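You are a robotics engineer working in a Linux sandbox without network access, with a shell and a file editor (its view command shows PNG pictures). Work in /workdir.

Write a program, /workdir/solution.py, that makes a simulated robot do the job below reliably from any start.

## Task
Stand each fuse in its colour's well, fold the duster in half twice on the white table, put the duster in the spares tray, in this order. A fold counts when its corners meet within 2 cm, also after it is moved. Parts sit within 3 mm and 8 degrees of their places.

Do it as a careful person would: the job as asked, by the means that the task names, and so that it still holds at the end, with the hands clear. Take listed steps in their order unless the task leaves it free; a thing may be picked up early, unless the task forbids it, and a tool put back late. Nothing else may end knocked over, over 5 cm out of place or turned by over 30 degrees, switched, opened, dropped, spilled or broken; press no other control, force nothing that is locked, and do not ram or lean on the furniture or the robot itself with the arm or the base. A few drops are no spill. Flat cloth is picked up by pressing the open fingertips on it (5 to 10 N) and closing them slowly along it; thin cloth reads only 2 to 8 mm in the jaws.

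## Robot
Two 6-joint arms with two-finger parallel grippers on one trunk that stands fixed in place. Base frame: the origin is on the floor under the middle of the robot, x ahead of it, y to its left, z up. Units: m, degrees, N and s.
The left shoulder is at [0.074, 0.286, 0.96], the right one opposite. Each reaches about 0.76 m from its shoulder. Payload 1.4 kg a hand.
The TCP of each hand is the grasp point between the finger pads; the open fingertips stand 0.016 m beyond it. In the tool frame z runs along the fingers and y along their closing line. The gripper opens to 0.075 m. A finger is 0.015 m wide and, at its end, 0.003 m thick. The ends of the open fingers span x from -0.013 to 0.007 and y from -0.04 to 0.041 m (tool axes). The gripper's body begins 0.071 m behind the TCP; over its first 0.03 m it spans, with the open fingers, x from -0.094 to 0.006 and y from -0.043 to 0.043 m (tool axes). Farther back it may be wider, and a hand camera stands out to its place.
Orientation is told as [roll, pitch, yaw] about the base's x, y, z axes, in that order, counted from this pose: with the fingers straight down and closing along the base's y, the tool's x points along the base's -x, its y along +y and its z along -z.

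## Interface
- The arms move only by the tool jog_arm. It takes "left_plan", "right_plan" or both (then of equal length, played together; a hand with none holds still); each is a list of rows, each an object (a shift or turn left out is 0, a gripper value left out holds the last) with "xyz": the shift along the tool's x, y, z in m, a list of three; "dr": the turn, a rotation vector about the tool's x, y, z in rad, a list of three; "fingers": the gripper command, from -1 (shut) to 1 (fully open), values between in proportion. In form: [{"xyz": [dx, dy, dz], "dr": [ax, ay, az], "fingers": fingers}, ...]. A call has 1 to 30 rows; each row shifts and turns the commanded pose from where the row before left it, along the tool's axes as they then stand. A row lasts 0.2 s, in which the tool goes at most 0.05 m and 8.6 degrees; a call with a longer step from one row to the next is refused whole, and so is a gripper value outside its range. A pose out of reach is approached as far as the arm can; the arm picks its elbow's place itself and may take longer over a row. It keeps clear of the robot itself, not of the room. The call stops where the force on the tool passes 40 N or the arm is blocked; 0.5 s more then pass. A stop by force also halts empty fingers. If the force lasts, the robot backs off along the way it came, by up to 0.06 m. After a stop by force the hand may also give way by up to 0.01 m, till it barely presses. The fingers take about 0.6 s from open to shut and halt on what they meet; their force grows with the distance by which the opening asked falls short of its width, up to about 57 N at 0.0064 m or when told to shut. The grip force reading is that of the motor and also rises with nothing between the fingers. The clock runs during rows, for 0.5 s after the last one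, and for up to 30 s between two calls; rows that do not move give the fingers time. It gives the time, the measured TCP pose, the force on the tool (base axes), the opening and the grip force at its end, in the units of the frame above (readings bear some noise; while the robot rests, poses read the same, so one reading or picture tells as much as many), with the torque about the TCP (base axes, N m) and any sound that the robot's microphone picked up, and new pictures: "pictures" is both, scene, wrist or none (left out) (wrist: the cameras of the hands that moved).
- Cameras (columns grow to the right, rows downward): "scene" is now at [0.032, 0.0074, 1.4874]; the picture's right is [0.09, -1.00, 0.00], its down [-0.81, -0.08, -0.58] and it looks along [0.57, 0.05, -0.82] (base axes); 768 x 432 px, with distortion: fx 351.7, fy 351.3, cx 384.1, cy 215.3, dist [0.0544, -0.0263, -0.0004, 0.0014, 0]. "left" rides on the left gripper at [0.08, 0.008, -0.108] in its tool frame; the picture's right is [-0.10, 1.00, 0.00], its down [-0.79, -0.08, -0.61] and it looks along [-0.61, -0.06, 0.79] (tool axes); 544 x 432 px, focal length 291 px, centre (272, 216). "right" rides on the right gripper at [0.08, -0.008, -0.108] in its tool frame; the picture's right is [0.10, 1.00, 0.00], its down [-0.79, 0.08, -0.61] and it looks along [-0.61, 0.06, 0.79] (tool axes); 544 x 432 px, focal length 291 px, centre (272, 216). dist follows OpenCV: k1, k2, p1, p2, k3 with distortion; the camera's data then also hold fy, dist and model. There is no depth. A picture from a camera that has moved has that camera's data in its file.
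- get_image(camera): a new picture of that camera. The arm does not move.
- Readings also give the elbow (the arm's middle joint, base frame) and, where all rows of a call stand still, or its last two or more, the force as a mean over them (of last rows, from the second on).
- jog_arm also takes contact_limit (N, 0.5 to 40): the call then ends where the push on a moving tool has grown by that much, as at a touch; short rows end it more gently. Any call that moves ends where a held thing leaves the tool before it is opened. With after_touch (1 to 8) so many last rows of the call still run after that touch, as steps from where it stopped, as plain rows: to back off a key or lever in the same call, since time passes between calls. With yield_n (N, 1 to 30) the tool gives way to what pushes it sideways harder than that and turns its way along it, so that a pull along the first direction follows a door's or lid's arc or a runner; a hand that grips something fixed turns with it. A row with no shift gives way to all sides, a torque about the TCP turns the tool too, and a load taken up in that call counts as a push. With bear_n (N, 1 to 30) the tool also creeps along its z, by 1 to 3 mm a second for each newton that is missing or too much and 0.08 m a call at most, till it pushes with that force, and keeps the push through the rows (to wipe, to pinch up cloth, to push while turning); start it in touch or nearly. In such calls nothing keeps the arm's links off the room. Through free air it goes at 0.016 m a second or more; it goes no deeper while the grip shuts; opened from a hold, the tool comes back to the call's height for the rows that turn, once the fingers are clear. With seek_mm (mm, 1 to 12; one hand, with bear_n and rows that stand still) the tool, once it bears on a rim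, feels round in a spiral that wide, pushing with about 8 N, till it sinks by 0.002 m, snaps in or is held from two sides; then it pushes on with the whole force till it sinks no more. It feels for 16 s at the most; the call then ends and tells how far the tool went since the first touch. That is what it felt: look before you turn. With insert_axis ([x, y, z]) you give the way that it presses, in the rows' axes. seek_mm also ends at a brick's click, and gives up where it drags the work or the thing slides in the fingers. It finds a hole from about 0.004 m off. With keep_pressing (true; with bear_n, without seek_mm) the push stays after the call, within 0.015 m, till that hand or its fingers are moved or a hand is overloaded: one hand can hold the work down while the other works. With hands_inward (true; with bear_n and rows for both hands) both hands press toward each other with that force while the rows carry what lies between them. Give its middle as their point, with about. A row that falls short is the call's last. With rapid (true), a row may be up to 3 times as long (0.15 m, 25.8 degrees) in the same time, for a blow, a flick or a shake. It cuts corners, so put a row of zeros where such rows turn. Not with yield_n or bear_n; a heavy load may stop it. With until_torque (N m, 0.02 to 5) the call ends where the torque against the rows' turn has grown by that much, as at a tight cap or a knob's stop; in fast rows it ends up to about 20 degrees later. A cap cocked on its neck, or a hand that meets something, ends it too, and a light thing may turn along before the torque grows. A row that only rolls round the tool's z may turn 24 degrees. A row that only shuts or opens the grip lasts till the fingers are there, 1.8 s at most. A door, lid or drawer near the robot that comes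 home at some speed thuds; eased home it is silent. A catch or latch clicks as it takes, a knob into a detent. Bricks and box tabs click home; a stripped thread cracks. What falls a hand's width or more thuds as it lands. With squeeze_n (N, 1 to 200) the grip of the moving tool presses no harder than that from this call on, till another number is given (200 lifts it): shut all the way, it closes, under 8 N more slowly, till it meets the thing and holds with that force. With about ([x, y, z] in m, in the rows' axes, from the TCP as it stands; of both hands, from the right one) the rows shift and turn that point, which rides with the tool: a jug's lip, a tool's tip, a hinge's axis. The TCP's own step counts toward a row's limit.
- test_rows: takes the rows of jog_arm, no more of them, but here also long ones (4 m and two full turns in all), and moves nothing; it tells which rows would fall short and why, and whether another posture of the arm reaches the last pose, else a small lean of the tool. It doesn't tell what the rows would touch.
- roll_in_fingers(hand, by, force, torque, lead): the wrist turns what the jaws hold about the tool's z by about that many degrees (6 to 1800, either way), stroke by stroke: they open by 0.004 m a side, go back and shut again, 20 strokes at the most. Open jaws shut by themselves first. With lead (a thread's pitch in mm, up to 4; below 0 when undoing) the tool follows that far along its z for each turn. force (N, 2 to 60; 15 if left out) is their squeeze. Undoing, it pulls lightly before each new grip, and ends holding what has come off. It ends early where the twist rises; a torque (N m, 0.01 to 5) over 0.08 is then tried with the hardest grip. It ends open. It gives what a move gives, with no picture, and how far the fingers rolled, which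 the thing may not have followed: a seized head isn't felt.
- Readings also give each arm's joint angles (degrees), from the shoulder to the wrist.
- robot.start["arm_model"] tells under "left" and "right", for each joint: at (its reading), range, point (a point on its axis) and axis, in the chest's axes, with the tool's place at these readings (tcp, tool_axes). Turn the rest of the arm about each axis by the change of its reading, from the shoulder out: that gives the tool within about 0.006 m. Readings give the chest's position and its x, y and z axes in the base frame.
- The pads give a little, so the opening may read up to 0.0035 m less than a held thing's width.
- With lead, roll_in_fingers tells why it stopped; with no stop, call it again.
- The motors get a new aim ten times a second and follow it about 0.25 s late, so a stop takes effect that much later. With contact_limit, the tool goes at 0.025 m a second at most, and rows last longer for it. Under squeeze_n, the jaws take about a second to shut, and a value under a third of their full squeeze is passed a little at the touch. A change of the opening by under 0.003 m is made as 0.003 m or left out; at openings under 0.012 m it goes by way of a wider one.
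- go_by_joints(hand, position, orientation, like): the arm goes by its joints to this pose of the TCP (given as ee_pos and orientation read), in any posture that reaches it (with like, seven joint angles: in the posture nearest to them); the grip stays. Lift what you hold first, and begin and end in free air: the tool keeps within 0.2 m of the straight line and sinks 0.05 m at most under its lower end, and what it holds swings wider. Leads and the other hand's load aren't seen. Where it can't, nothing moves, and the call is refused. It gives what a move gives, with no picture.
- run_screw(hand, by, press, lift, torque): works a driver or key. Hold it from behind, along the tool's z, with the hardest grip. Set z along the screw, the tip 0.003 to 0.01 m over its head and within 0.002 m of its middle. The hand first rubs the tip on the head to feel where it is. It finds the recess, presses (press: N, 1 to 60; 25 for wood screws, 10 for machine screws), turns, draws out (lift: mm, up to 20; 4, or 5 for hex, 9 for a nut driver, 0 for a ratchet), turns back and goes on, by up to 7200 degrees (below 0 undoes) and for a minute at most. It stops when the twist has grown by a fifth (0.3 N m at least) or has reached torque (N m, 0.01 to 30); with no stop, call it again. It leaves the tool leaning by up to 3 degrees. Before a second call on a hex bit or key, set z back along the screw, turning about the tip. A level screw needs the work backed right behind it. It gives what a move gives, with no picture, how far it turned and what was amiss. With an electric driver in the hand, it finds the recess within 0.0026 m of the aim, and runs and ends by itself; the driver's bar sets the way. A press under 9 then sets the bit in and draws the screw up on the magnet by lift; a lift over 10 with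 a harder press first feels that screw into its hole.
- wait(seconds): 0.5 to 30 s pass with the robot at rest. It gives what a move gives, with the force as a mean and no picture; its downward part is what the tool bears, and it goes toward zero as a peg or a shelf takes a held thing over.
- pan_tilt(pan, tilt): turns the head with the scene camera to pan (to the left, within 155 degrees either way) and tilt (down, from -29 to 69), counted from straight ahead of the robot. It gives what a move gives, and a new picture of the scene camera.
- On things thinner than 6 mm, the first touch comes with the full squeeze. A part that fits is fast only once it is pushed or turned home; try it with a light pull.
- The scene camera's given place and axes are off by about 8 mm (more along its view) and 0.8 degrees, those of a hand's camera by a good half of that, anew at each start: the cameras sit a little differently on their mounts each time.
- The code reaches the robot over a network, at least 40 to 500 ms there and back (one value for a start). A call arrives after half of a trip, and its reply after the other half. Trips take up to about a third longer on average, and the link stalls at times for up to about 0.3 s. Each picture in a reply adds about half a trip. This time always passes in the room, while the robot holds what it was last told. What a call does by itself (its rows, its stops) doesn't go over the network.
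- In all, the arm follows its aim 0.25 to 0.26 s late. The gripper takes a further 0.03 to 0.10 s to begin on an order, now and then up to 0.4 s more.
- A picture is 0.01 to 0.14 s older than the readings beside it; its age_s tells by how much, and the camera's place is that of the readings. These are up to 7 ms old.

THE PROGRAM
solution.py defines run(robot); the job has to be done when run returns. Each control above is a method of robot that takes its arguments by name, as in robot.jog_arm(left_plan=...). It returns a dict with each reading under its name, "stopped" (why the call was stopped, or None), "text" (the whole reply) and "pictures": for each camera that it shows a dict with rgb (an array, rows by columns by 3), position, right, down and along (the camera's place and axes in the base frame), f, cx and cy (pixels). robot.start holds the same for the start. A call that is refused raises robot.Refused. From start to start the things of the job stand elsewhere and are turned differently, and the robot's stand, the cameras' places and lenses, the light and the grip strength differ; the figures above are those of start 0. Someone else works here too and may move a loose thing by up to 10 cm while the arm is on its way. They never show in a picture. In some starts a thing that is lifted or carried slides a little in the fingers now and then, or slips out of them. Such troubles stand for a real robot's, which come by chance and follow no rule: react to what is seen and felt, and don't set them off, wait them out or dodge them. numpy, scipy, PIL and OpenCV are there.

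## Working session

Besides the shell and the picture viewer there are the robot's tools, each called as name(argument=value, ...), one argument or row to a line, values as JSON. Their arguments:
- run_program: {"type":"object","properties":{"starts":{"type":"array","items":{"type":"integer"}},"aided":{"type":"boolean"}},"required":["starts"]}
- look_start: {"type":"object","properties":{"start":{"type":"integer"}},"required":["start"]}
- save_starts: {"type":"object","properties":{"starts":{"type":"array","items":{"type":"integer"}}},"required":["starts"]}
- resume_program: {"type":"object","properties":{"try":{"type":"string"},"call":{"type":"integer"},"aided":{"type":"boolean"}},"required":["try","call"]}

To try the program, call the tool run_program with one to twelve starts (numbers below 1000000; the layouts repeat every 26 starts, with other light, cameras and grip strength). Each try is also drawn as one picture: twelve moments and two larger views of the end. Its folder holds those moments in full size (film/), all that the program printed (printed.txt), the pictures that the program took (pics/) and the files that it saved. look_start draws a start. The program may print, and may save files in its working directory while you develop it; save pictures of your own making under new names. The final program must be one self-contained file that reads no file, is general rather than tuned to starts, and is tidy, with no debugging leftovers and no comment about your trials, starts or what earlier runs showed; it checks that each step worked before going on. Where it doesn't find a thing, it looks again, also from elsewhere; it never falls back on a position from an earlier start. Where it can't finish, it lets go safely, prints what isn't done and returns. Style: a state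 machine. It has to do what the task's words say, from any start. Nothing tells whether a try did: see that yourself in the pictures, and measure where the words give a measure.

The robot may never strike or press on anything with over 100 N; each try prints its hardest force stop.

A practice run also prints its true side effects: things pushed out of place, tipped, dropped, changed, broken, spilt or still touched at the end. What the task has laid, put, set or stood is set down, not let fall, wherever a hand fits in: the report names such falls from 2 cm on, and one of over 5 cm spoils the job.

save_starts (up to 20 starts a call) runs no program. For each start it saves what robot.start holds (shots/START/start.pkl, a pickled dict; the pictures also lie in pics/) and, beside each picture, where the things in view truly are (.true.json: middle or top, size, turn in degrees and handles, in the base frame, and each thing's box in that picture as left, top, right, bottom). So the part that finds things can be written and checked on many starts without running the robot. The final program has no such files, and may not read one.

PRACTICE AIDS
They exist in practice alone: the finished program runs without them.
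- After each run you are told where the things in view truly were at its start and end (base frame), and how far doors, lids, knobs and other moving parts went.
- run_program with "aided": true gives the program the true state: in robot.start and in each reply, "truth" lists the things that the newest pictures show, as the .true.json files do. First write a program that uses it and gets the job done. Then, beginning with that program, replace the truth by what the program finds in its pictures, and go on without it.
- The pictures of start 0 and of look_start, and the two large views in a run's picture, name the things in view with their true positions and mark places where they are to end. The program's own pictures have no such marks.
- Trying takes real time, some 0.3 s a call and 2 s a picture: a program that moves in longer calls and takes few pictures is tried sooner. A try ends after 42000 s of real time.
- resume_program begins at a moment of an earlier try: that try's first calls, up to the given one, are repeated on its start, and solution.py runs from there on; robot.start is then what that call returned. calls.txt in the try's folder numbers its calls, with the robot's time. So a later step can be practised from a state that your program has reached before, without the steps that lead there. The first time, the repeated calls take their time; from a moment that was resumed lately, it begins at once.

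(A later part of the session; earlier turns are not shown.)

```bash
cd /workdir && ls runs | tail -1 && grep -n "HEAP" -r src dev/w3.py && cat dev/w3.py && sed -n 1,140p src/f_cloth_job.py
```

```text
116_start1293
src/f_cloth_job.py:186:                return Pinch(hand, corner.inside(HEAP[0]), corner.bearing + HEAP[1], HEAP[2])
dev/w3.py:1:TABLE = [dict(HEAP=(0.026, -10, 0)), dict(HEAP=(0.036, -90, 1))]
TABLE = [dict(HEAP=(0.026, -10, 0)), dict(HEAP=(0.036, -90, 1))]
    # ------------------------------------------------------------------------ handling cloth

    def holds_cloth(self, hands=HANDS):
        return all(0.0006 < self.rig.opening(hand) < 0.016 for hand in hands)

    def close_look(self, hand, guess, height=0.0, play=0):
        """A corner of the duster as a hand's own camera places it, or None."""
        guess = Corner(at_level(guess.tip, self.felt[hand] + height), guess.bearing)
        corner = Outline(self.rig.look(hand), guess.tip, 0.12, 0.001).square_corner(guess, play)
        note('  corner', hand, corner and (np.round(1e3 * corner.tip, 1), np.round(1e3 * (corner.tip - guess.tip)), corner.bearing - guess.bearing, corner.plainness))
        return corner

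    def hover(self, pinches, height, back=0.0):
        """Take hands over the places of their pinches; a leaning hand may stand back from there."""
        spots = {hand: pinch.spot(Pinch.OPENING, height) for hand, pinch in pinches.items()}
        self.rig.travel({hand: within_reach(hand, *tips_at(point - back * flat(axes[:, 2]), axes))
                         for hand, (point, axes) in spots.items()},
                        self.level(height + 0.04), opening=Pinch.OPENING)

    def approach(self, corners, plan, height=0.0, back=0.0):
        """See corners from close by, or else from farther off; gives the pinches planned for them."""
        for farther in (0, 0.03):
            self.hover({hand: plan(hand, corner) for hand, corner in corners.items()},
                       0.06 + farther, back + 2 * farther)
            seen = {hand: self.close_look(hand, corner, height, 18) for hand, corner in corners.items()}
            if all(seen.values()):
                return {hand: plan(hand, seen[hand]) for hand in seen}
        return None

    def pinch_up(self, pinches):
        """Press the open fingertips down and close them slowly; tells whether they hold cloth."""
        rig = self.rig
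        rises = rig.press({hand: pinch.spot(Pinch.OPENING) for hand, pinch in pinches.items()},
                          Pinch.FORCE)
        if rises is None:
            return False
        for hand, pinch in pinches.items():
            pinch.pin = pinch.pin + rises[hand] * UP
            self.felt[hand] = pinch.pin[2] - pinch.thickness
        widths = np.linspace(Pinch.OPENING, 0.015, 8)[1:]
        rig.move({hand: [pressing(hand, *pinch.spot(width), Pinch.FORCE) for width in [*widths, 0.004]]
                  for hand, pinch in pinches.items()}, opening=[*widths, 0], onward=True)
        for hand in pinches:
            if rig.opening(hand) > 0.009 or rig.reply[hand + '_gripper_force'] < 30:
                rig.grip([hand], 0)
        note('   closed', {h: (round(1e3 * rig.opening(h), 1), p.lean, np.round(1e3 * (rig.fingertips(h) - p.pin)))
                           for h, p in pinches.items()})
        return self.holds_cloth(pinches)

    def scoop(self, way, wide):
        """Slide the right hand's lower fingertip from the table through spots (point, axes), and
        close on the cloth that has come to lie on it; gives how thick that reads."""
        rig = self.rig
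        rig.travel({'right': tips_at(*jaws(*way[0], wide, 0.04))}, self.level(0.07), opening=wide)
        rises = rig.press({'right': jaws(*way[0], wide, 0)}, 1)
        if rises is None:
            return 0.0
        for spot in way[1:]:
            force = -0.5 if spot[0][2] > way[0][0][2] else 1
            rig.move({'right': [pressing('right', *jaws(*spot, wide, rises['right']), force)]},
                     step=0.006, onward=True)
            note('   slid', np.round(1e3 * (rig.fingertips('right') - jaws(*spot, wide, rises['right'])[0])), far_tip(self, jaws))
        widths = np.linspace(wide, 0.012, 5)[1:]
        rig.move({'right': [tips_at(*jaws(*way[-1], width, rises['right'] + 0.003)) for width in widths]},
                 opening=widths - [0.002, 0.003, 0.006, 0.012], onward=True)
        rig.grip(['right'], 0)
        note('   closed', {'right': (round(1e3 * rig.opening('right'), 1), 0)}, peek(self, ['right', 'scene'][:3 - self.folds]), in_tool(self))
        return rig.opening('right') if self.holds_cloth(['right']) else 0.0

    def from_the_right(self, points, slope):
        """Upright-closing axes that point as far to the left as lets the right hand reach points."""
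        for by in range(60, 0, -5):
            axes = sidelong(self.tray.yaw + by, slope, -90)
            if all(reachable('right', *tips_at(point, axes), elbow=30) for point in points):
                break
        note('   by', by)
        return axes

    def lead(self, spots, **options):
        """Lead each hand's fingertips through its spots (point, axes), as near as they reach."""
        return self.rig.move({hand: [within_reach(hand, *tips_at(*spot)) for spot in way]
                              for hand, way in spots.items()}, **options)

    def sweep(self, path, step, yaws=None, **options):
        """Lead both hands abreast over the bench: path gives depth, half their span and height."""
        yaws = yaws or self.yaws
        self.lead({hand: [(self.bench.point(depth, side * half, height), tool(yaws[hand]))
                          for depth, half, height in path] for hand, side in SIDE.items()},
                  step=step, **options)

    def set_down(self, spots):
        """Lead the held cloth through its spots, and to the last of them with care."""
        self.lead({hand: way[:-1] for hand, way in spots.items()}, step=0.012, onward=True)
        self.rig.arrive({hand: within_reach(hand, *tips_at(*way[-1])) for hand, way in spots.items()},
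                        passes=2)
        note('   aimed', {h: np.round(1e3 * self.rig.fingertips(h), 1) for h in spots}, peek(self, spots if self.folds else []))

    def let_go(self, hands=HANDS, opening=0.06):
        """Open the fingers and lift them off the cloth."""
        rig = self.rig
        rig.grip(hands, opening)
        self.lead({hand: [(rig.fingertips(hand) + rise * UP, rig.pose(hand)[1]) for rise in (0.002, 0.06)]
                   for hand in hands}, step=0.012, onward=True)

    def slip_out(self, hand, bearing, opening, swing=0 * UP, climb=0.15):
        """Open a hand a little, and draw its lower finger out from under the cloth."""
        rig = self.rig
        tips, axes = rig.fingertips(hand), rig.pose(hand)[1]
        rig.grip([hand], opening)
        self.lead({hand: [(tips + by * toward(bearing) + rise * UP, turn(by / 0.055 * swing) @ axes)
                          for by, rise in ((0.025, 0.015 * climb), (0.042, 0.045 * climb), (0.055, 0.06))]},
                  step=0.008, onward=True)
        note('   released', peek(self, [hand]))

    def drop_step(self):
        """Lower whatever cloth is held onto the table and let go, to begin anew from how it lies."""
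        rig = self.rig
        low = {hand: [(at_level(rig.fingertips(hand), self.level(0.03)), rig.pose(hand)[1])]
               for hand in HANDS if self.holds_cloth([hand])}
        if low:
            self.lead(low, step=0.02)
        self.let_go()
        return self.survey_duster

    # ---------------------------------------------------------------- spreading the duster

    def choose_places(self):
        """Choose the bench (the middle of the near edge of the spread duster), and the place for
        the second fold (the near right corner of the strip): both near, but well on the table."""
        def on_table(*points):
            return all(tray.over_table(point, 0.02) for point in points)

        tray = self.tray
        benches = [Frame([x, y, tray.table], yaw) for x, y, yaw in itertools.product(
            np.arange(0.3, 0.45, 0.005), np.arange(0.18, 0.3, 0.01), range(2, 16, 2))]
        benches = [bench for bench in benches
                   if on_table(bench.point(-0.01, -0.19), bench.point(-0.01, 0.19))
                   and all(tray.clearance(bench.point(depth, -0.19)) > 0.05 for depth in (0, 0.18, 0.3))]
        places = [Frame([x, y, tray.table], 15) for x, y in itertools.product(
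            np.arange(0.385, 0.45, 0.005), np.arange(0.08, 0.15, 0.005))]
```

```bash
cd /workdir && sed -n 140,480p src/f_cloth_job.py
```

```text
            np.arange(0.385, 0.45, 0.005), np.arange(0.08, 0.15, 0.005))]
        places = [place for place in places if tray.clearance(place.origin) > 0.2
                  and on_table(place.origin, place.point(0, DUSTER_SIDE))]
        if not (benches and places):
            raise Trouble('there is no room within reach to fold the duster')
        self.bench = min(benches, key=lambda bench: bench.origin @ [1, 0.5, 0] + 0.001 * bench.yaw)
        self.place, self.felt = places[0], dict.fromkeys(HANDS, tray.table)
        note('bench', self.bench.origin, self.bench.yaw, self.place.origin)
        return self.survey_duster

    def survey_duster(self):
        """See from the head how the duster lies, and so whether the last step has worked."""
        self.park(['left'])
        self.park()
        view = self.rig.look('scene')
        outline = Outline(view, self.bench.point(0.2, -0.1), 0.6)
        if outline.area < 0.008:
            self.turn_head(self.attempt('find the duster', 5))
            return self.survey_duster
        self.duster, depth, width = outline.box(self.place.yaw)
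        note('survey', self.duster.origin, self.duster.yaw, 'size', depth, width, outline.area / (depth * width))
        self.corners = {hand: outline.farthest(self.duster.yaw + 135 * SIDE[hand]) for hand in HANDS}
        oblong = abs(outline.area / (depth * width) - 1) < 0.08
        long = abs(gap(*[corner.tip for corner in self.corners.values()]) - DUSTER_SIDE) < 0.025
        off_half = np.abs(np.array([depth, width]) - DUSTER_SIDE / 2)
        if self.folds == 2 and oblong and off_half.max() < 0.035:
            over_tray = Outline(view, self.tray.point(TRAY_BAY, 0.2, TRAY_HEIGHT), 0.5)
            note('   in tray', [1e3 * np.array([v.min(), v.max()]) for v in self.tray.local(over_tray.rim)])
            outside = self.tray.clearance(over_tray.rim)
            if outside.mean() < 0 and outside.max() > 0.025:
                raise Trouble('the duster hangs over the rim of the tray')
            return self.finish if outside.mean() < 0 else self.place_square
        if self.folds and oblong and long and off_half[0] < 0.016:
            self.folds = 1
            return self.place_strip
        self.folds = 0
        if long and depth > 0.28:
            return self.pinch_edge
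        self.corners = outline.plainest_pair()
        return self.pinch_heap

    def pinch_heap(self):
        """Take the two corners that lie plainest."""
        def plan(hand, corner):
            ahead = heading(corner.tip - ARM_BASE[hand])
            if hand == 'left' and self.tries['spread the duster'] == 1:
                return Pinch(hand, corner.inside(HEAP[0]), corner.bearing + HEAP[1], HEAP[2])
            return Pinch(hand, corner.inside(0.024), ahead + wrapped(corner.bearing - ahead, 90), 0)

        self.attempt('spread the duster', 6)
        if not self.corners:
            raise Trouble('no two corners of the duster lie free')
        self.pinches = self.approach(self.corners, plan, back=0.08)
        return self.lift_heap if self.pinches and self.pinch_up(self.pinches) else self.drop_step

    def lift_heap(self):
        """Raise the held corners, and turn them to point outward and ahead."""
        halfway = {}
        for hand, pinch in self.pinches.items():
            swing = wrapped(self.bench.yaw + 45 * SIDE[hand] - self.corners[hand].bearing)
            self.yaws[hand] = np.clip(pinch.yaw + swing, -110, 125)
            halfway[hand] = (pinch.yaw + self.yaws[hand]) / 2
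        self.lead({hand: [pinch.spot(0, 0.025)] for hand, pinch in self.pinches.items()},
                  step=0.012, onward=True)
        self.sweep([(0.16, 0.13, 0.16)], 0.03, halfway)
        return self.spread if self.holds_cloth() else self.drop_step

    def spread(self):
        """Let the duster hang from its corners, and lay it down away from the robot."""
        self.sweep([(0.12, 0.15, 0.3), (0.06, 0.16, 0.39), (0, 0.16, 0.39)], 0.03)
        self.sweep([*np.linspace((0.01, 0.162, 0.35), (0.3, 0.162, 0.08), 7), (0.32, 0.162, 0.03)], 0.022)
        self.let_go()
        return self.survey_duster

    # ---------------------------------------------------------------------- the first fold

    def pinch_edge(self):
        """Take the near corners of the spread duster."""
        def plan(hand, corner):
            return Pinch(hand, corner.inside(EDGE_PINCH[hand]), corner.bearing - 90 * SIDE[hand], SIDE[hand])

        self.attempt('make the first fold', 9)
        self.refolds = []
        self.pinches = self.approach(self.corners, plan)
        return self.lift_edge if self.pinches and self.pinch_up(self.pinches) else self.drop_step

    def lift_edge(self):
        """Raise the held corners, and turn them as they are to be laid down."""
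        self.yaws = {hand: self.bench.yaw + 45 * SIDE[hand] for hand in HANDS}
        self.lead({hand: [(pinch.pin + 0.025 * UP, tool(pinch.yaw, pinch.lean))]
                   for hand, pinch in self.pinches.items()}, step=0.012, onward=True)
        if not self.holds_cloth():
            return self.drop_step
        self.sweep([(0.03, 0.16, 0.15)], 0.03)
        return self.lay_half

    def lay_half(self):
        """Let the duster hang, and lay its lower half down with the free edge toward the robot.

        Drawing the held edge taut tells how far from its corners the hands have it."""
        rig = self.rig
        self.attempt('lay the duster out', 16)
        self.sweep([(0, 0.166, 0.3), (-0.06, 0.169, 0.405)], 0.03)
        self.sweep([(-0.04, 0.169, 0.38), *np.linspace((0.05, 0.169, 0.328), (0.27, 0.169, 0.11), 6)],
                   0.022, onward=True)
        self.sweep([(0.27, 0.186, 0.11)], 0.006, onward=True)
        self.span = gap(*[rig.fingertips(hand) for hand in HANDS])
        self.sweep([(0.27, self.span / 2 - 0.005, 0.11)], 0.008, onward=True)
        note('taut', round(1e3 * self.span), [round(1e3 * rig.opening(hand), 1) for hand in HANDS])
        return self.fold_back if self.holds_cloth() else self.drop_step

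    def arc(self, corners, yaw, *stages):
        """The hands' spots on their way round the first crease to the free corners.

        Each stage tells how far round (degrees), and how much slack the cloth has there. The left
        hand has gathered more cloth, and so keeps nearer to the crease."""
        ways, inward = {}, (DUSTER_SIDE - self.span) / 2 + 0.004
        gathered = sum(self.refolds) + 0.3 * max(0, 0.35 - self.span)
        for hand, corner in corners.items():
            free = Frame(at_level(corner.tip, self.felt[hand]), yaw)
            crease, ways[hand] = Frame(free.point(DUSTER_SIDE / 2, EDGE_SHIFT - SIDE[hand] * inward), yaw), []
            for angle, slack in stages:
                radius = DUSTER_SIDE / 2 - EDGE_INSET[hand] - slack
                if hand == 'left':
                    radius -= gathered + np.interp(angle, (150, 167), (0.012, 0))
                ways[hand].append((crease.point(*radius * toward(angle)[[0, 2, 1]]),
                                   tool(yaw + 45 * SIDE[hand])))
        return ways

    def fold_back(self):
        """Bring the held corners back onto the free ones."""
        outline = Outline(self.rig.look('scene'), self.bench.point(0.1, 0), 0.35)
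        if outline.area < 0.03:
            return self.drop_step
        left, right = (outline.farthest(self.bench.yaw + 135 * SIDE[hand]).tip for hand in HANDS)
        yaw, middle = heading(left - right) - 90, (left + right) / 2
        depth, along = Frame(middle, yaw).local(outline.rim)
        crooked = np.ptp(depth[(depth < 0.06) & (np.abs(along) < 0.165)])
        note('laid', middle, yaw, gap(left, right), crooked)
        if abs(gap(left, right) - DUSTER_SIDE) > 0.035 or gap(middle, self.bench.origin) > 0.16:
            return self.drop_step
        if crooked > 0.014 and self.tries['lay the duster out'] % 4:
            return self.lay_half
        edge = Frame(middle, yaw - 3.5)
        free = {hand: Corner(edge.point(0, side * DUSTER_SIDE / 2), edge.yaw + 135 * side)
                for hand, side in SIDE.items()}
        self.lead(self.arc(free, yaw, (88, 0.031), (107, 0.02), (124, 0.014)), step=0.016)
        seen = {}
        for stage in (150, 0.018), (159, 0.015), (146, 0.036), (160, 0.005):
            self.lead(self.arc(free, yaw, stage), step=0.014)
            seen = {hand: self.close_look(hand, free[hand]) or seen.get(hand) for hand in HANDS}
            shift = sum(flat(seen[hand].tip - free[hand].tip) for hand in HANDS if seen[hand])
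            free = {hand: seen[hand] or Corner(free[hand].tip + shift, free[hand].bearing) for hand in HANDS}
            if all(seen.values()):
                break
        self.set_down(self.arc(free, yaw, (167, 0.006), (172, 0.005)))
        self.duster = Frame(free['right'].tip, yaw)
        return self.check_crease

    def check_crease(self):
        """See, before letting go, whether the left end is doubled evenly; if not, fold again.

        Where its upper layer was drawn too far, the left hand then keeps nearer to the crease."""
        rig, yaw = self.rig, self.duster.yaw
        end = Frame(at_level(rig.fingertips('left'), self.felt['left'] + LAYER), yaw)
        outer, inner = end.point(0.09, -0.03), at_level(end.point(0.09, -0.085), self.level(LAYER))
        at_end = Outline(rig.look('left'), outer, 0.16, 0.001).across(outer, yaw) or 0
        width = Outline(rig.look('scene'), inner, 0.2).across(inner, yaw) or 0.19
        note('   crease left', at_end)
        note('   crease scene', width)
        too_far = width < max(0.176, at_end + 0.0015)
        if (too_far or width > 0.196) and len(self.refolds) < 3:
            self.refolds.append(0.006 if too_far else 0)
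            return self.lay_half
        self.let_go(opening=FULL_OPENING)
        self.folds = 1
        return self.survey_duster

    # --------------------------------------------------------------------- the second fold

    def place_strip(self):
        """Slide the strip, under a fingertip at each end, to where both hands reach its right end."""
        def plan(hand, corner):
            return Pinch(hand, corner.inside(0.05), corner.bearing - 90 * SIDE[hand], 0, 2)

        rig = self.rig
        self.attempt('make the second fold', 6)
        pinches = self.approach(self.corners, plan, LAYER)
        if not pinches:
            return self.survey_duster
        span, starts, ends, axes = gap(pinches['left'].pin, pinches['right'].pin), {}, {}, {}
        for hand, pinch in pinches.items():
            starts[hand] = pinch.pin + 0.03 * toward(pinch.yaw - 45 * SIDE[hand])
            ends[hand] = at_level(self.place.point(0.065, 0.036 + span * (hand == 'left')), pinch.pin[2])
            yaw = heading(starts[hand] + ends[hand] - 2 * ARM_BASE[hand])
            lean = max(Pinch(hand, point, yaw, 0).lean for point in (starts[hand], ends[hand]))
            axes[hand] = tool(yaw, lean + 6 * (hand == 'right'))
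        rig.travel({hand: tips_at(starts[hand] + 0.04 * UP, axes[hand]) for hand in HANDS},
                   self.level(0.04), opening=0)
        rises = rig.press({hand: (starts[hand], axes[hand]) for hand in HANDS}, 4)
        if rises is None:
            return self.drop_step
        rig.move({hand: [pressing(hand, ends[hand] + rises[hand] * UP, axes[hand], 4)] for hand in HANDS},
                 step=0.008, onward=True)
        self.let_go(opening=0)
        return self.raise_end

    def raise_end(self):
        """Pinch the strip's right end at its crease in the left hand, and raise it a little."""
        def plan(hand, corner):
            pin = Frame(corner.tip, corner.bearing + 45).point(*CREASE_PINCH)
            pinch = Pinch(hand, at_level(pin, self.felt[hand]), corner.bearing + 45, -1, 2)
            pinch.lean += 6
            return pinch

        place, yaw = self.place, self.place.yaw
        self.lead({'left': [(place.point(0.1, 0.3, 0.1), tool(yaw)),
                            (place.point(0.19, 0.25, 0.08), tool(yaw))],
                   'right': [(place.point(0.02, 0, 0.11), sidelong(yaw + 40, 60, -70)),
                             (place.point(-0.005, -0.025, 0.07), sidelong(yaw + 55, 35, -90))]})
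        self.pinches = self.approach({'left': Corner(place.point(0.18, 0), yaw - 45)}, plan, 3 * LAYER)
        corner = self.close_look('right', Corner(place.origin, yaw - 135), 2 * LAYER)
        if not (corner and self.pinches and self.pinch_up(self.pinches)):
            return self.drop_step
        self.duster = Frame(at_level(corner.tip, self.felt['right']), yaw)
        pinch = self.pinches['left']
        self.lead({'left': [(Frame(pinch.pin, yaw).point(-0.001 * share, 0, 0.032 * share),
                             stance(yaw, pinch.lean, 34 * share)) for share in (0.4, 1)]},
                  step=0.012, onward=True)
        return self.take_corners

    def take_corners(self):
        """Run a finger of the right hand under the raised end to its two corners, and take them."""
        end = self.duster
        corner = self.close_look('right', Corner(end.point(0.015, 0.003), end.yaw - 135), 2 * LAYER, 12)
        drawn = np.clip(end.local(corner.tip)[0], 0.008, 0.045) if corner else 0.024
        note('   end', end.point(drawn, -0.008), far_tip(self, None, None), drawn)
        entry = end.local(self.rig.fingertips('left'))[0] - 0.063
        way = ((entry, -0.02, 0, 55), (entry, 0.046, 0, 55), (entry - 0.005, 0.046, 0.024, 55),
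               (drawn + 0.012, 0.041, 0.004, 55), (drawn + 0.02, 0.022, 0.004, 19))
        held = self.scoop([(end.point(*spot), sidelong(end.yaw + by, 28, -90)) for *spot, by in way], 0.064)
        return self.fold_over if held > TWO_LAYERS else self.drop_step

    def fold_over(self):
        """Lift the right end, which draws the strip along, and turn it over onto the left end."""
        def spots(origins, *stages):
            """Each stage: how far left and up, and the right hand's bearing, slope and roll."""
            return {hand: [(Frame(origins[hand], yaw).point(0, left, height),
                            stance(yaw - 26, 0, 50) if hand == 'left' else sidelong(yaw + by, slope, roll))
                           for left, height, by, slope, roll in stages] for hand in HANDS}

        def landings():
            return {hand: Frame(at_level(end.origin, self.felt[hand]), yaw).point(*LANDING[hand])
                    for hand in HANDS}

        rig, yaw = self.rig, self.place.yaw
        grips = {hand: at_level(rig.fingertips(hand), self.felt[hand]) for hand in HANDS}
        self.lead(spots(grips, (-0.02, 0.05, 19, 32, -75), (-0.16, 0.085, 12, 35, -45),
                        (-0.215, 0.13, 5, 35, -20), (-0.25, 0.15, 0, 35, -10)), step=0.014, onward=True)
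        outline = Outline(rig.look('scene'), self.place.point(0.1, 0, 0.003), 0.25)
        if outline.area < 0.012 or not self.holds_cloth():
            return self.drop_step
        end = outline.left_end(yaw)
        note('   stack', end.origin, end.yaw, end.local(rig.fingertips('right')), in_tool(self))
        yaw, ahead = end.yaw, end.local(rig.fingertips('right'))[0] - LANDING['right'][0]
        end = Frame(end.point(np.clip(ahead, -0.014, -0.002), 0), yaw)
        self.lead(spots(landings(), (-0.125, 0.096, -6, 38, 30), (-0.073, 0.058, -12, 38, 60)),
                  step=0.014, onward=True)
        end = self.left_end_from_close(end)
        goals = landings()
        self.lead(spots(goals, (-0.042, 0.032, -14, 38, 60), (-0.014, 0.01, -17, 38, 85)),
                  step=0.012, onward=True)
        point = at_level(end.point(0.14, -0.025), self.felt['left'] + 2 * LAYER)
        edge = Outline(rig.look('left'), point, 0.055, 0.001).border(point, yaw + 90)
        note('   edge', None if edge is None else end.local(edge))
        if edge is not None:
            goals['left'] += np.clip(end.local(edge)[1], -0.012, 0.018) * toward(yaw + 90)
        # A taut edge draws the hands together: the right one then has it far from its corners.
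        drawn = sum(side * (goals[hand] - rig.fingertips(hand)) for hand, side in SIDE.items()) @ toward(yaw)
        goals['right'] += 1.1 * np.clip(drawn, 0, 0.012) * toward(yaw)
        self.set_down(spots(goals, (-0.006, 0.005, -17, 38, 85), (0, 0, -17, 38, 85)))
        note('   landed', in_tool(self))
        self.slip_out('left', yaw + 90, 0.026)
        aside = rig.fingertips('left') + 0.1 * toward(yaw + 80) + 0.02 * UP
        self.lead({'left': [(aside, stance(yaw - 10, 15, 45))]})
        note('   alone', in_tool(self))
        self.slip_out('right', yaw + 110, 0.016, np.radians(20) * UP)
        corner = Frame(goals['left'], yaw).point(*-np.add(LANDING['left'], (0, DUSTER_SIDE / 2, 0)))
        self.folds, self.duster = 2, Frame(corner, yaw)
        return self.smooth_corner

    def left_end_from_close(self, end):
        """The strip's near left corner, bettered by what the right hand's camera sees of its edges."""
        point = at_level(end.point(0.04, -0.04), self.felt['right'] + 2 * LAYER)
        outline = Outline(self.rig.look('right'), point, 0.12, 0.001)
        near = outline.border(point, end.yaw + 180)
        note('   near', None if near is None else end.local(near), peek(self, ['scene']))
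        if near is not None:
            end = Frame(end.point(np.clip(end.local(near)[0], -0.015, 0.015), 0), end.yaw)
        left = outline.border(end.point(0.045, -0.025), end.yaw + 90)
        note('   left', None if left is None else end.local(left))
        if left is not None:
            end = Frame(end.point(0, 0.6 * np.clip(end.local(left)[1] - 0.004, -0.012, 0.01)), end.yaw)
        return end

    def smooth_corner(self):
        """Smooth the corner that the left hand has curled: one finger pins it, the other opens over it."""
        def spot(width, rise):
            return jaws(pinch.pin, pinch.spot(width)[1], width, rise)

        rig, widths = self.rig, np.linspace(0.014, FULL_OPENING, 9)
        pinch = Pinch('left', self.duster.point(*SMOOTHING_PIN), self.duster.yaw - 15, -1, 4)
        pinch.lean += 4
        self.park(['right'])
        note('   before', self.duster.origin, self.duster.yaw, show(self))
        rig.travel({'left': tips_at(*spot(widths[0], 0.03))}, self.level(0.07), opening=widths[0])
        rises = rig.press({'left': spot(widths[0], 0)}, 5)
        note('   stroked', peek(self, ['left']))
        if rises is not None:
            rig.move({'left': [pressing('left', *spot(width, rises['left']), 5) for width in widths]},
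                     opening=widths, onward=True)
        note('   patted', rig.opening('left'), peek(self, ['left']))
        self.let_go(['left'], FULL_OPENING)
        note('   after', show(self))
        return self.survey_duster

    # ----------------------------------------------------------------------- into the tray

    def place_square(self):
        """Slide the folded duster into line with the bay, under the left fingertips, which stay on it."""
        rig, tray = self.rig, self.tray
        self.attempt('put the duster in the tray', 5)
        goal = Frame(tray.point(TRAY_BAY - 0.11, TRAY_HALF_WIDTH + 0.18), tray.yaw)
        start, end = (Pinch('left', at_level(frame.point(*SQUARE_PIN), self.felt['left']),
                            frame.yaw - 30, 0, 4) for frame in (self.duster, goal))
        start.lean = end.lean = max(start.lean, end.lean) + 4
        self.hover({'left': start}, 0.03)
        rises = rig.press({'left': start.spot(Pinch.OPENING)}, 4)
        if rises is None:
            return self.drop_step
        rig.move({'left': [pressing('left', *end.spot(Pinch.OPENING, rises['left']), 4)]},
```

```bash
cd /workdir && cat dev/f30.py && cat dev/build.py && cat dev/w1.py && cat dev/w2.py
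```

```text
"""free corners at fold_back, by the way the heap was pinched"""
exec(open('/workdir/dev/rep.py').read())
R=[]
for T in tries(*sys.argv[1:]):
    try:
        if sum(r[1]=='lift_heap' for r in T.states)!=1: continue
        j=T.job('lift_heap'); js=T.job('spread'); row=[int(T.run),T.start]
        for hand,c,o in (('left',3,0),('right',2,1)):
            i=[i for i,l in enumerate(T.lines) if l.endswith('fold_back')][-1]
            m=[re.match(r'  corner \w+ \(\[(.*?)\].*, ([\d.]+)\)',l) for l in T.lines[i:] if l.startswith(f'  corner {hand} (')][0]
            b,a=T.pics('fold_back$',hand,-1); n=a[0]; tip=np.array(m[1].split(),float)/1e3
            C=T.corners(n); yaw=heading(C[3]-C[2])-90
            ns=int([r for r in T.states if r[1]=='pinch_edge'][0][0]); C1=T.corners(ns)
            jaw=float(re.search(r'closed \{.*'+hand+r': \(([\d.]+)',T.trace)[1])
            row+=[round(wrapped(j.pinches[hand].yaw-j.corners[hand].bearing)),round(j.corners[hand].bearing),round(js.yaws[hand]),j.pinches[hand].lean,round(10*jaw),mm(C1[c][2]-.74),*mm(Frame(tip,yaw).local(C[c])),mm(C[c][2]-.74)]
        row+=[mm(gap(C[3],C[2])),sum(r[1]=='fold_back' for r in T.states)]
        R.append(row)
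    except Exception as e: pass
R=np.array(R); np.save('/tmp/f30.npy',R); np.set_printoptions(linewidth=200,suppress=True)
print('rel bearing yaws lean jaw zspread dx dy z | gap n')
for hand,k in (('left',2),('right',11)):
    for rel in np.unique(R[:,k]):
        S=R[R[:,k]==rel]; print(hand,rel,len(S)); print(np.percentile(S[:,list(range(k,k+9))+[20,21]],[0,10,50,90,100],axis=0).round())
"""build.py [final] | [resume=RUN:CALL] [start=state] [stop=state] [extra=file]"""
import sys,glob,re,ast,pickle
opt=dict((a.split('=',1)+[''])[:2] for a in sys.argv[1:])
parts=[open(f).read() for f in sorted(glob.glob('/workdir/src/[a-y]_*.py'))]
src=''.join(parts)
if 'final' in opt:
    src+=open('/workdir/src/z_main.py').read()
    drop=set()
    for n in ast.walk(ast.parse(src)):
        if isinstance(n,ast.Expr) and isinstance(n.value,ast.Call) and getattr(n.value.func,'id','')=='note': drop|=set(range(n.lineno,n.end_lineno+1))
    src=''.join(l for i,l in enumerate(src.splitlines(True),1) if i not in drop)
else:
    if 'extra' in opt: src+=''.join('\n'+open('/workdir/dev/'+f+'.py').read() for f in opt['extra'].split(','))
    blobs={}
    for item in filter(None,opt.get('resume','').split(',')):
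        r,c=item.split(':'); d=(glob.glob(f'/workdir/runs/{r}') or glob.glob(f'/workdir/runs/{r}*'))[0]
        rows=[l.split() for l in open(d+'/states.txt')]
        row=[x for x in rows if (x[0]==c or x[1]==c)][-1 if c.isdigit() else 0]; call=int(row[0])
        L=pickle.load(open(d+'/log.pkl','rb')); call=max([k for k in L if k<=call and 'clock' in L[k][2]] or [call]); key=L[call][2]['clock'] if call in L else float(row[3])
        blobs[key]=(call,row[2]); print('resume',d[9:],'call',call,row[1])
    src+=open('/workdir/dev/wrap.py').read()+f"\nRESUME={blobs!r}\nSTART_STATE={opt.get('start')!r}\nSTOP_STATE={opt.get('stop')!r}\nVARIANT={opt.get('v')!r}\n"
compile(src,'solution.py','exec'); open('/workdir/solution.py','w').write(src); print(len(src.splitlines()),'lines')
def survey_fuses(self): return self.choose_places
Job.survey_fuses = survey_fuses
def pinch_heap(self, old=Job.pinch_heap): return old(self) if self.tries['spread the duster'] < 3 and not self.tries['make the second fold'] else None
Job.pinch_heap = pinch_heap
def place_strip(self, old=Job.place_strip): return old(self) if self.tries['make the second fold'] < 2 else None
Job.place_strip = place_strip
def place_square(self, old=Job.place_square): return old(self) if self.tries['put the duster in the tray'] < 2 and self.tray.clearance(self.duster.origin) > 0 else None
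Job.place_square = place_square
TABLE = [dict()]
def drop_step(self, old=Job.drop_step): return old(self) if self.folds < 2 else None
Job.drop_step = drop_step
def pinch_heap(self, old=Job.pinch_heap): return old(self) if self.tries['spread the duster'] < 3 and not self.tries['make the second fold'] else None
Job.pinch_heap = pinch_heap
def place_strip(self, old=Job.place_strip): return old(self) if self.tries['make the second fold'] < 2 else None
Job.place_strip = place_strip
def place_square(self, old=Job.place_square): return old(self) if self.tries['put the duster in the tray'] < 2 and self.tray.clearance(self.duster.origin) > 0 else None
Job.place_square = place_square
TABLE = [dict()]
def drop_step(self, old=Job.drop_step): return old(self) if self.folds < 2 else None
Job.drop_step = drop_step
```

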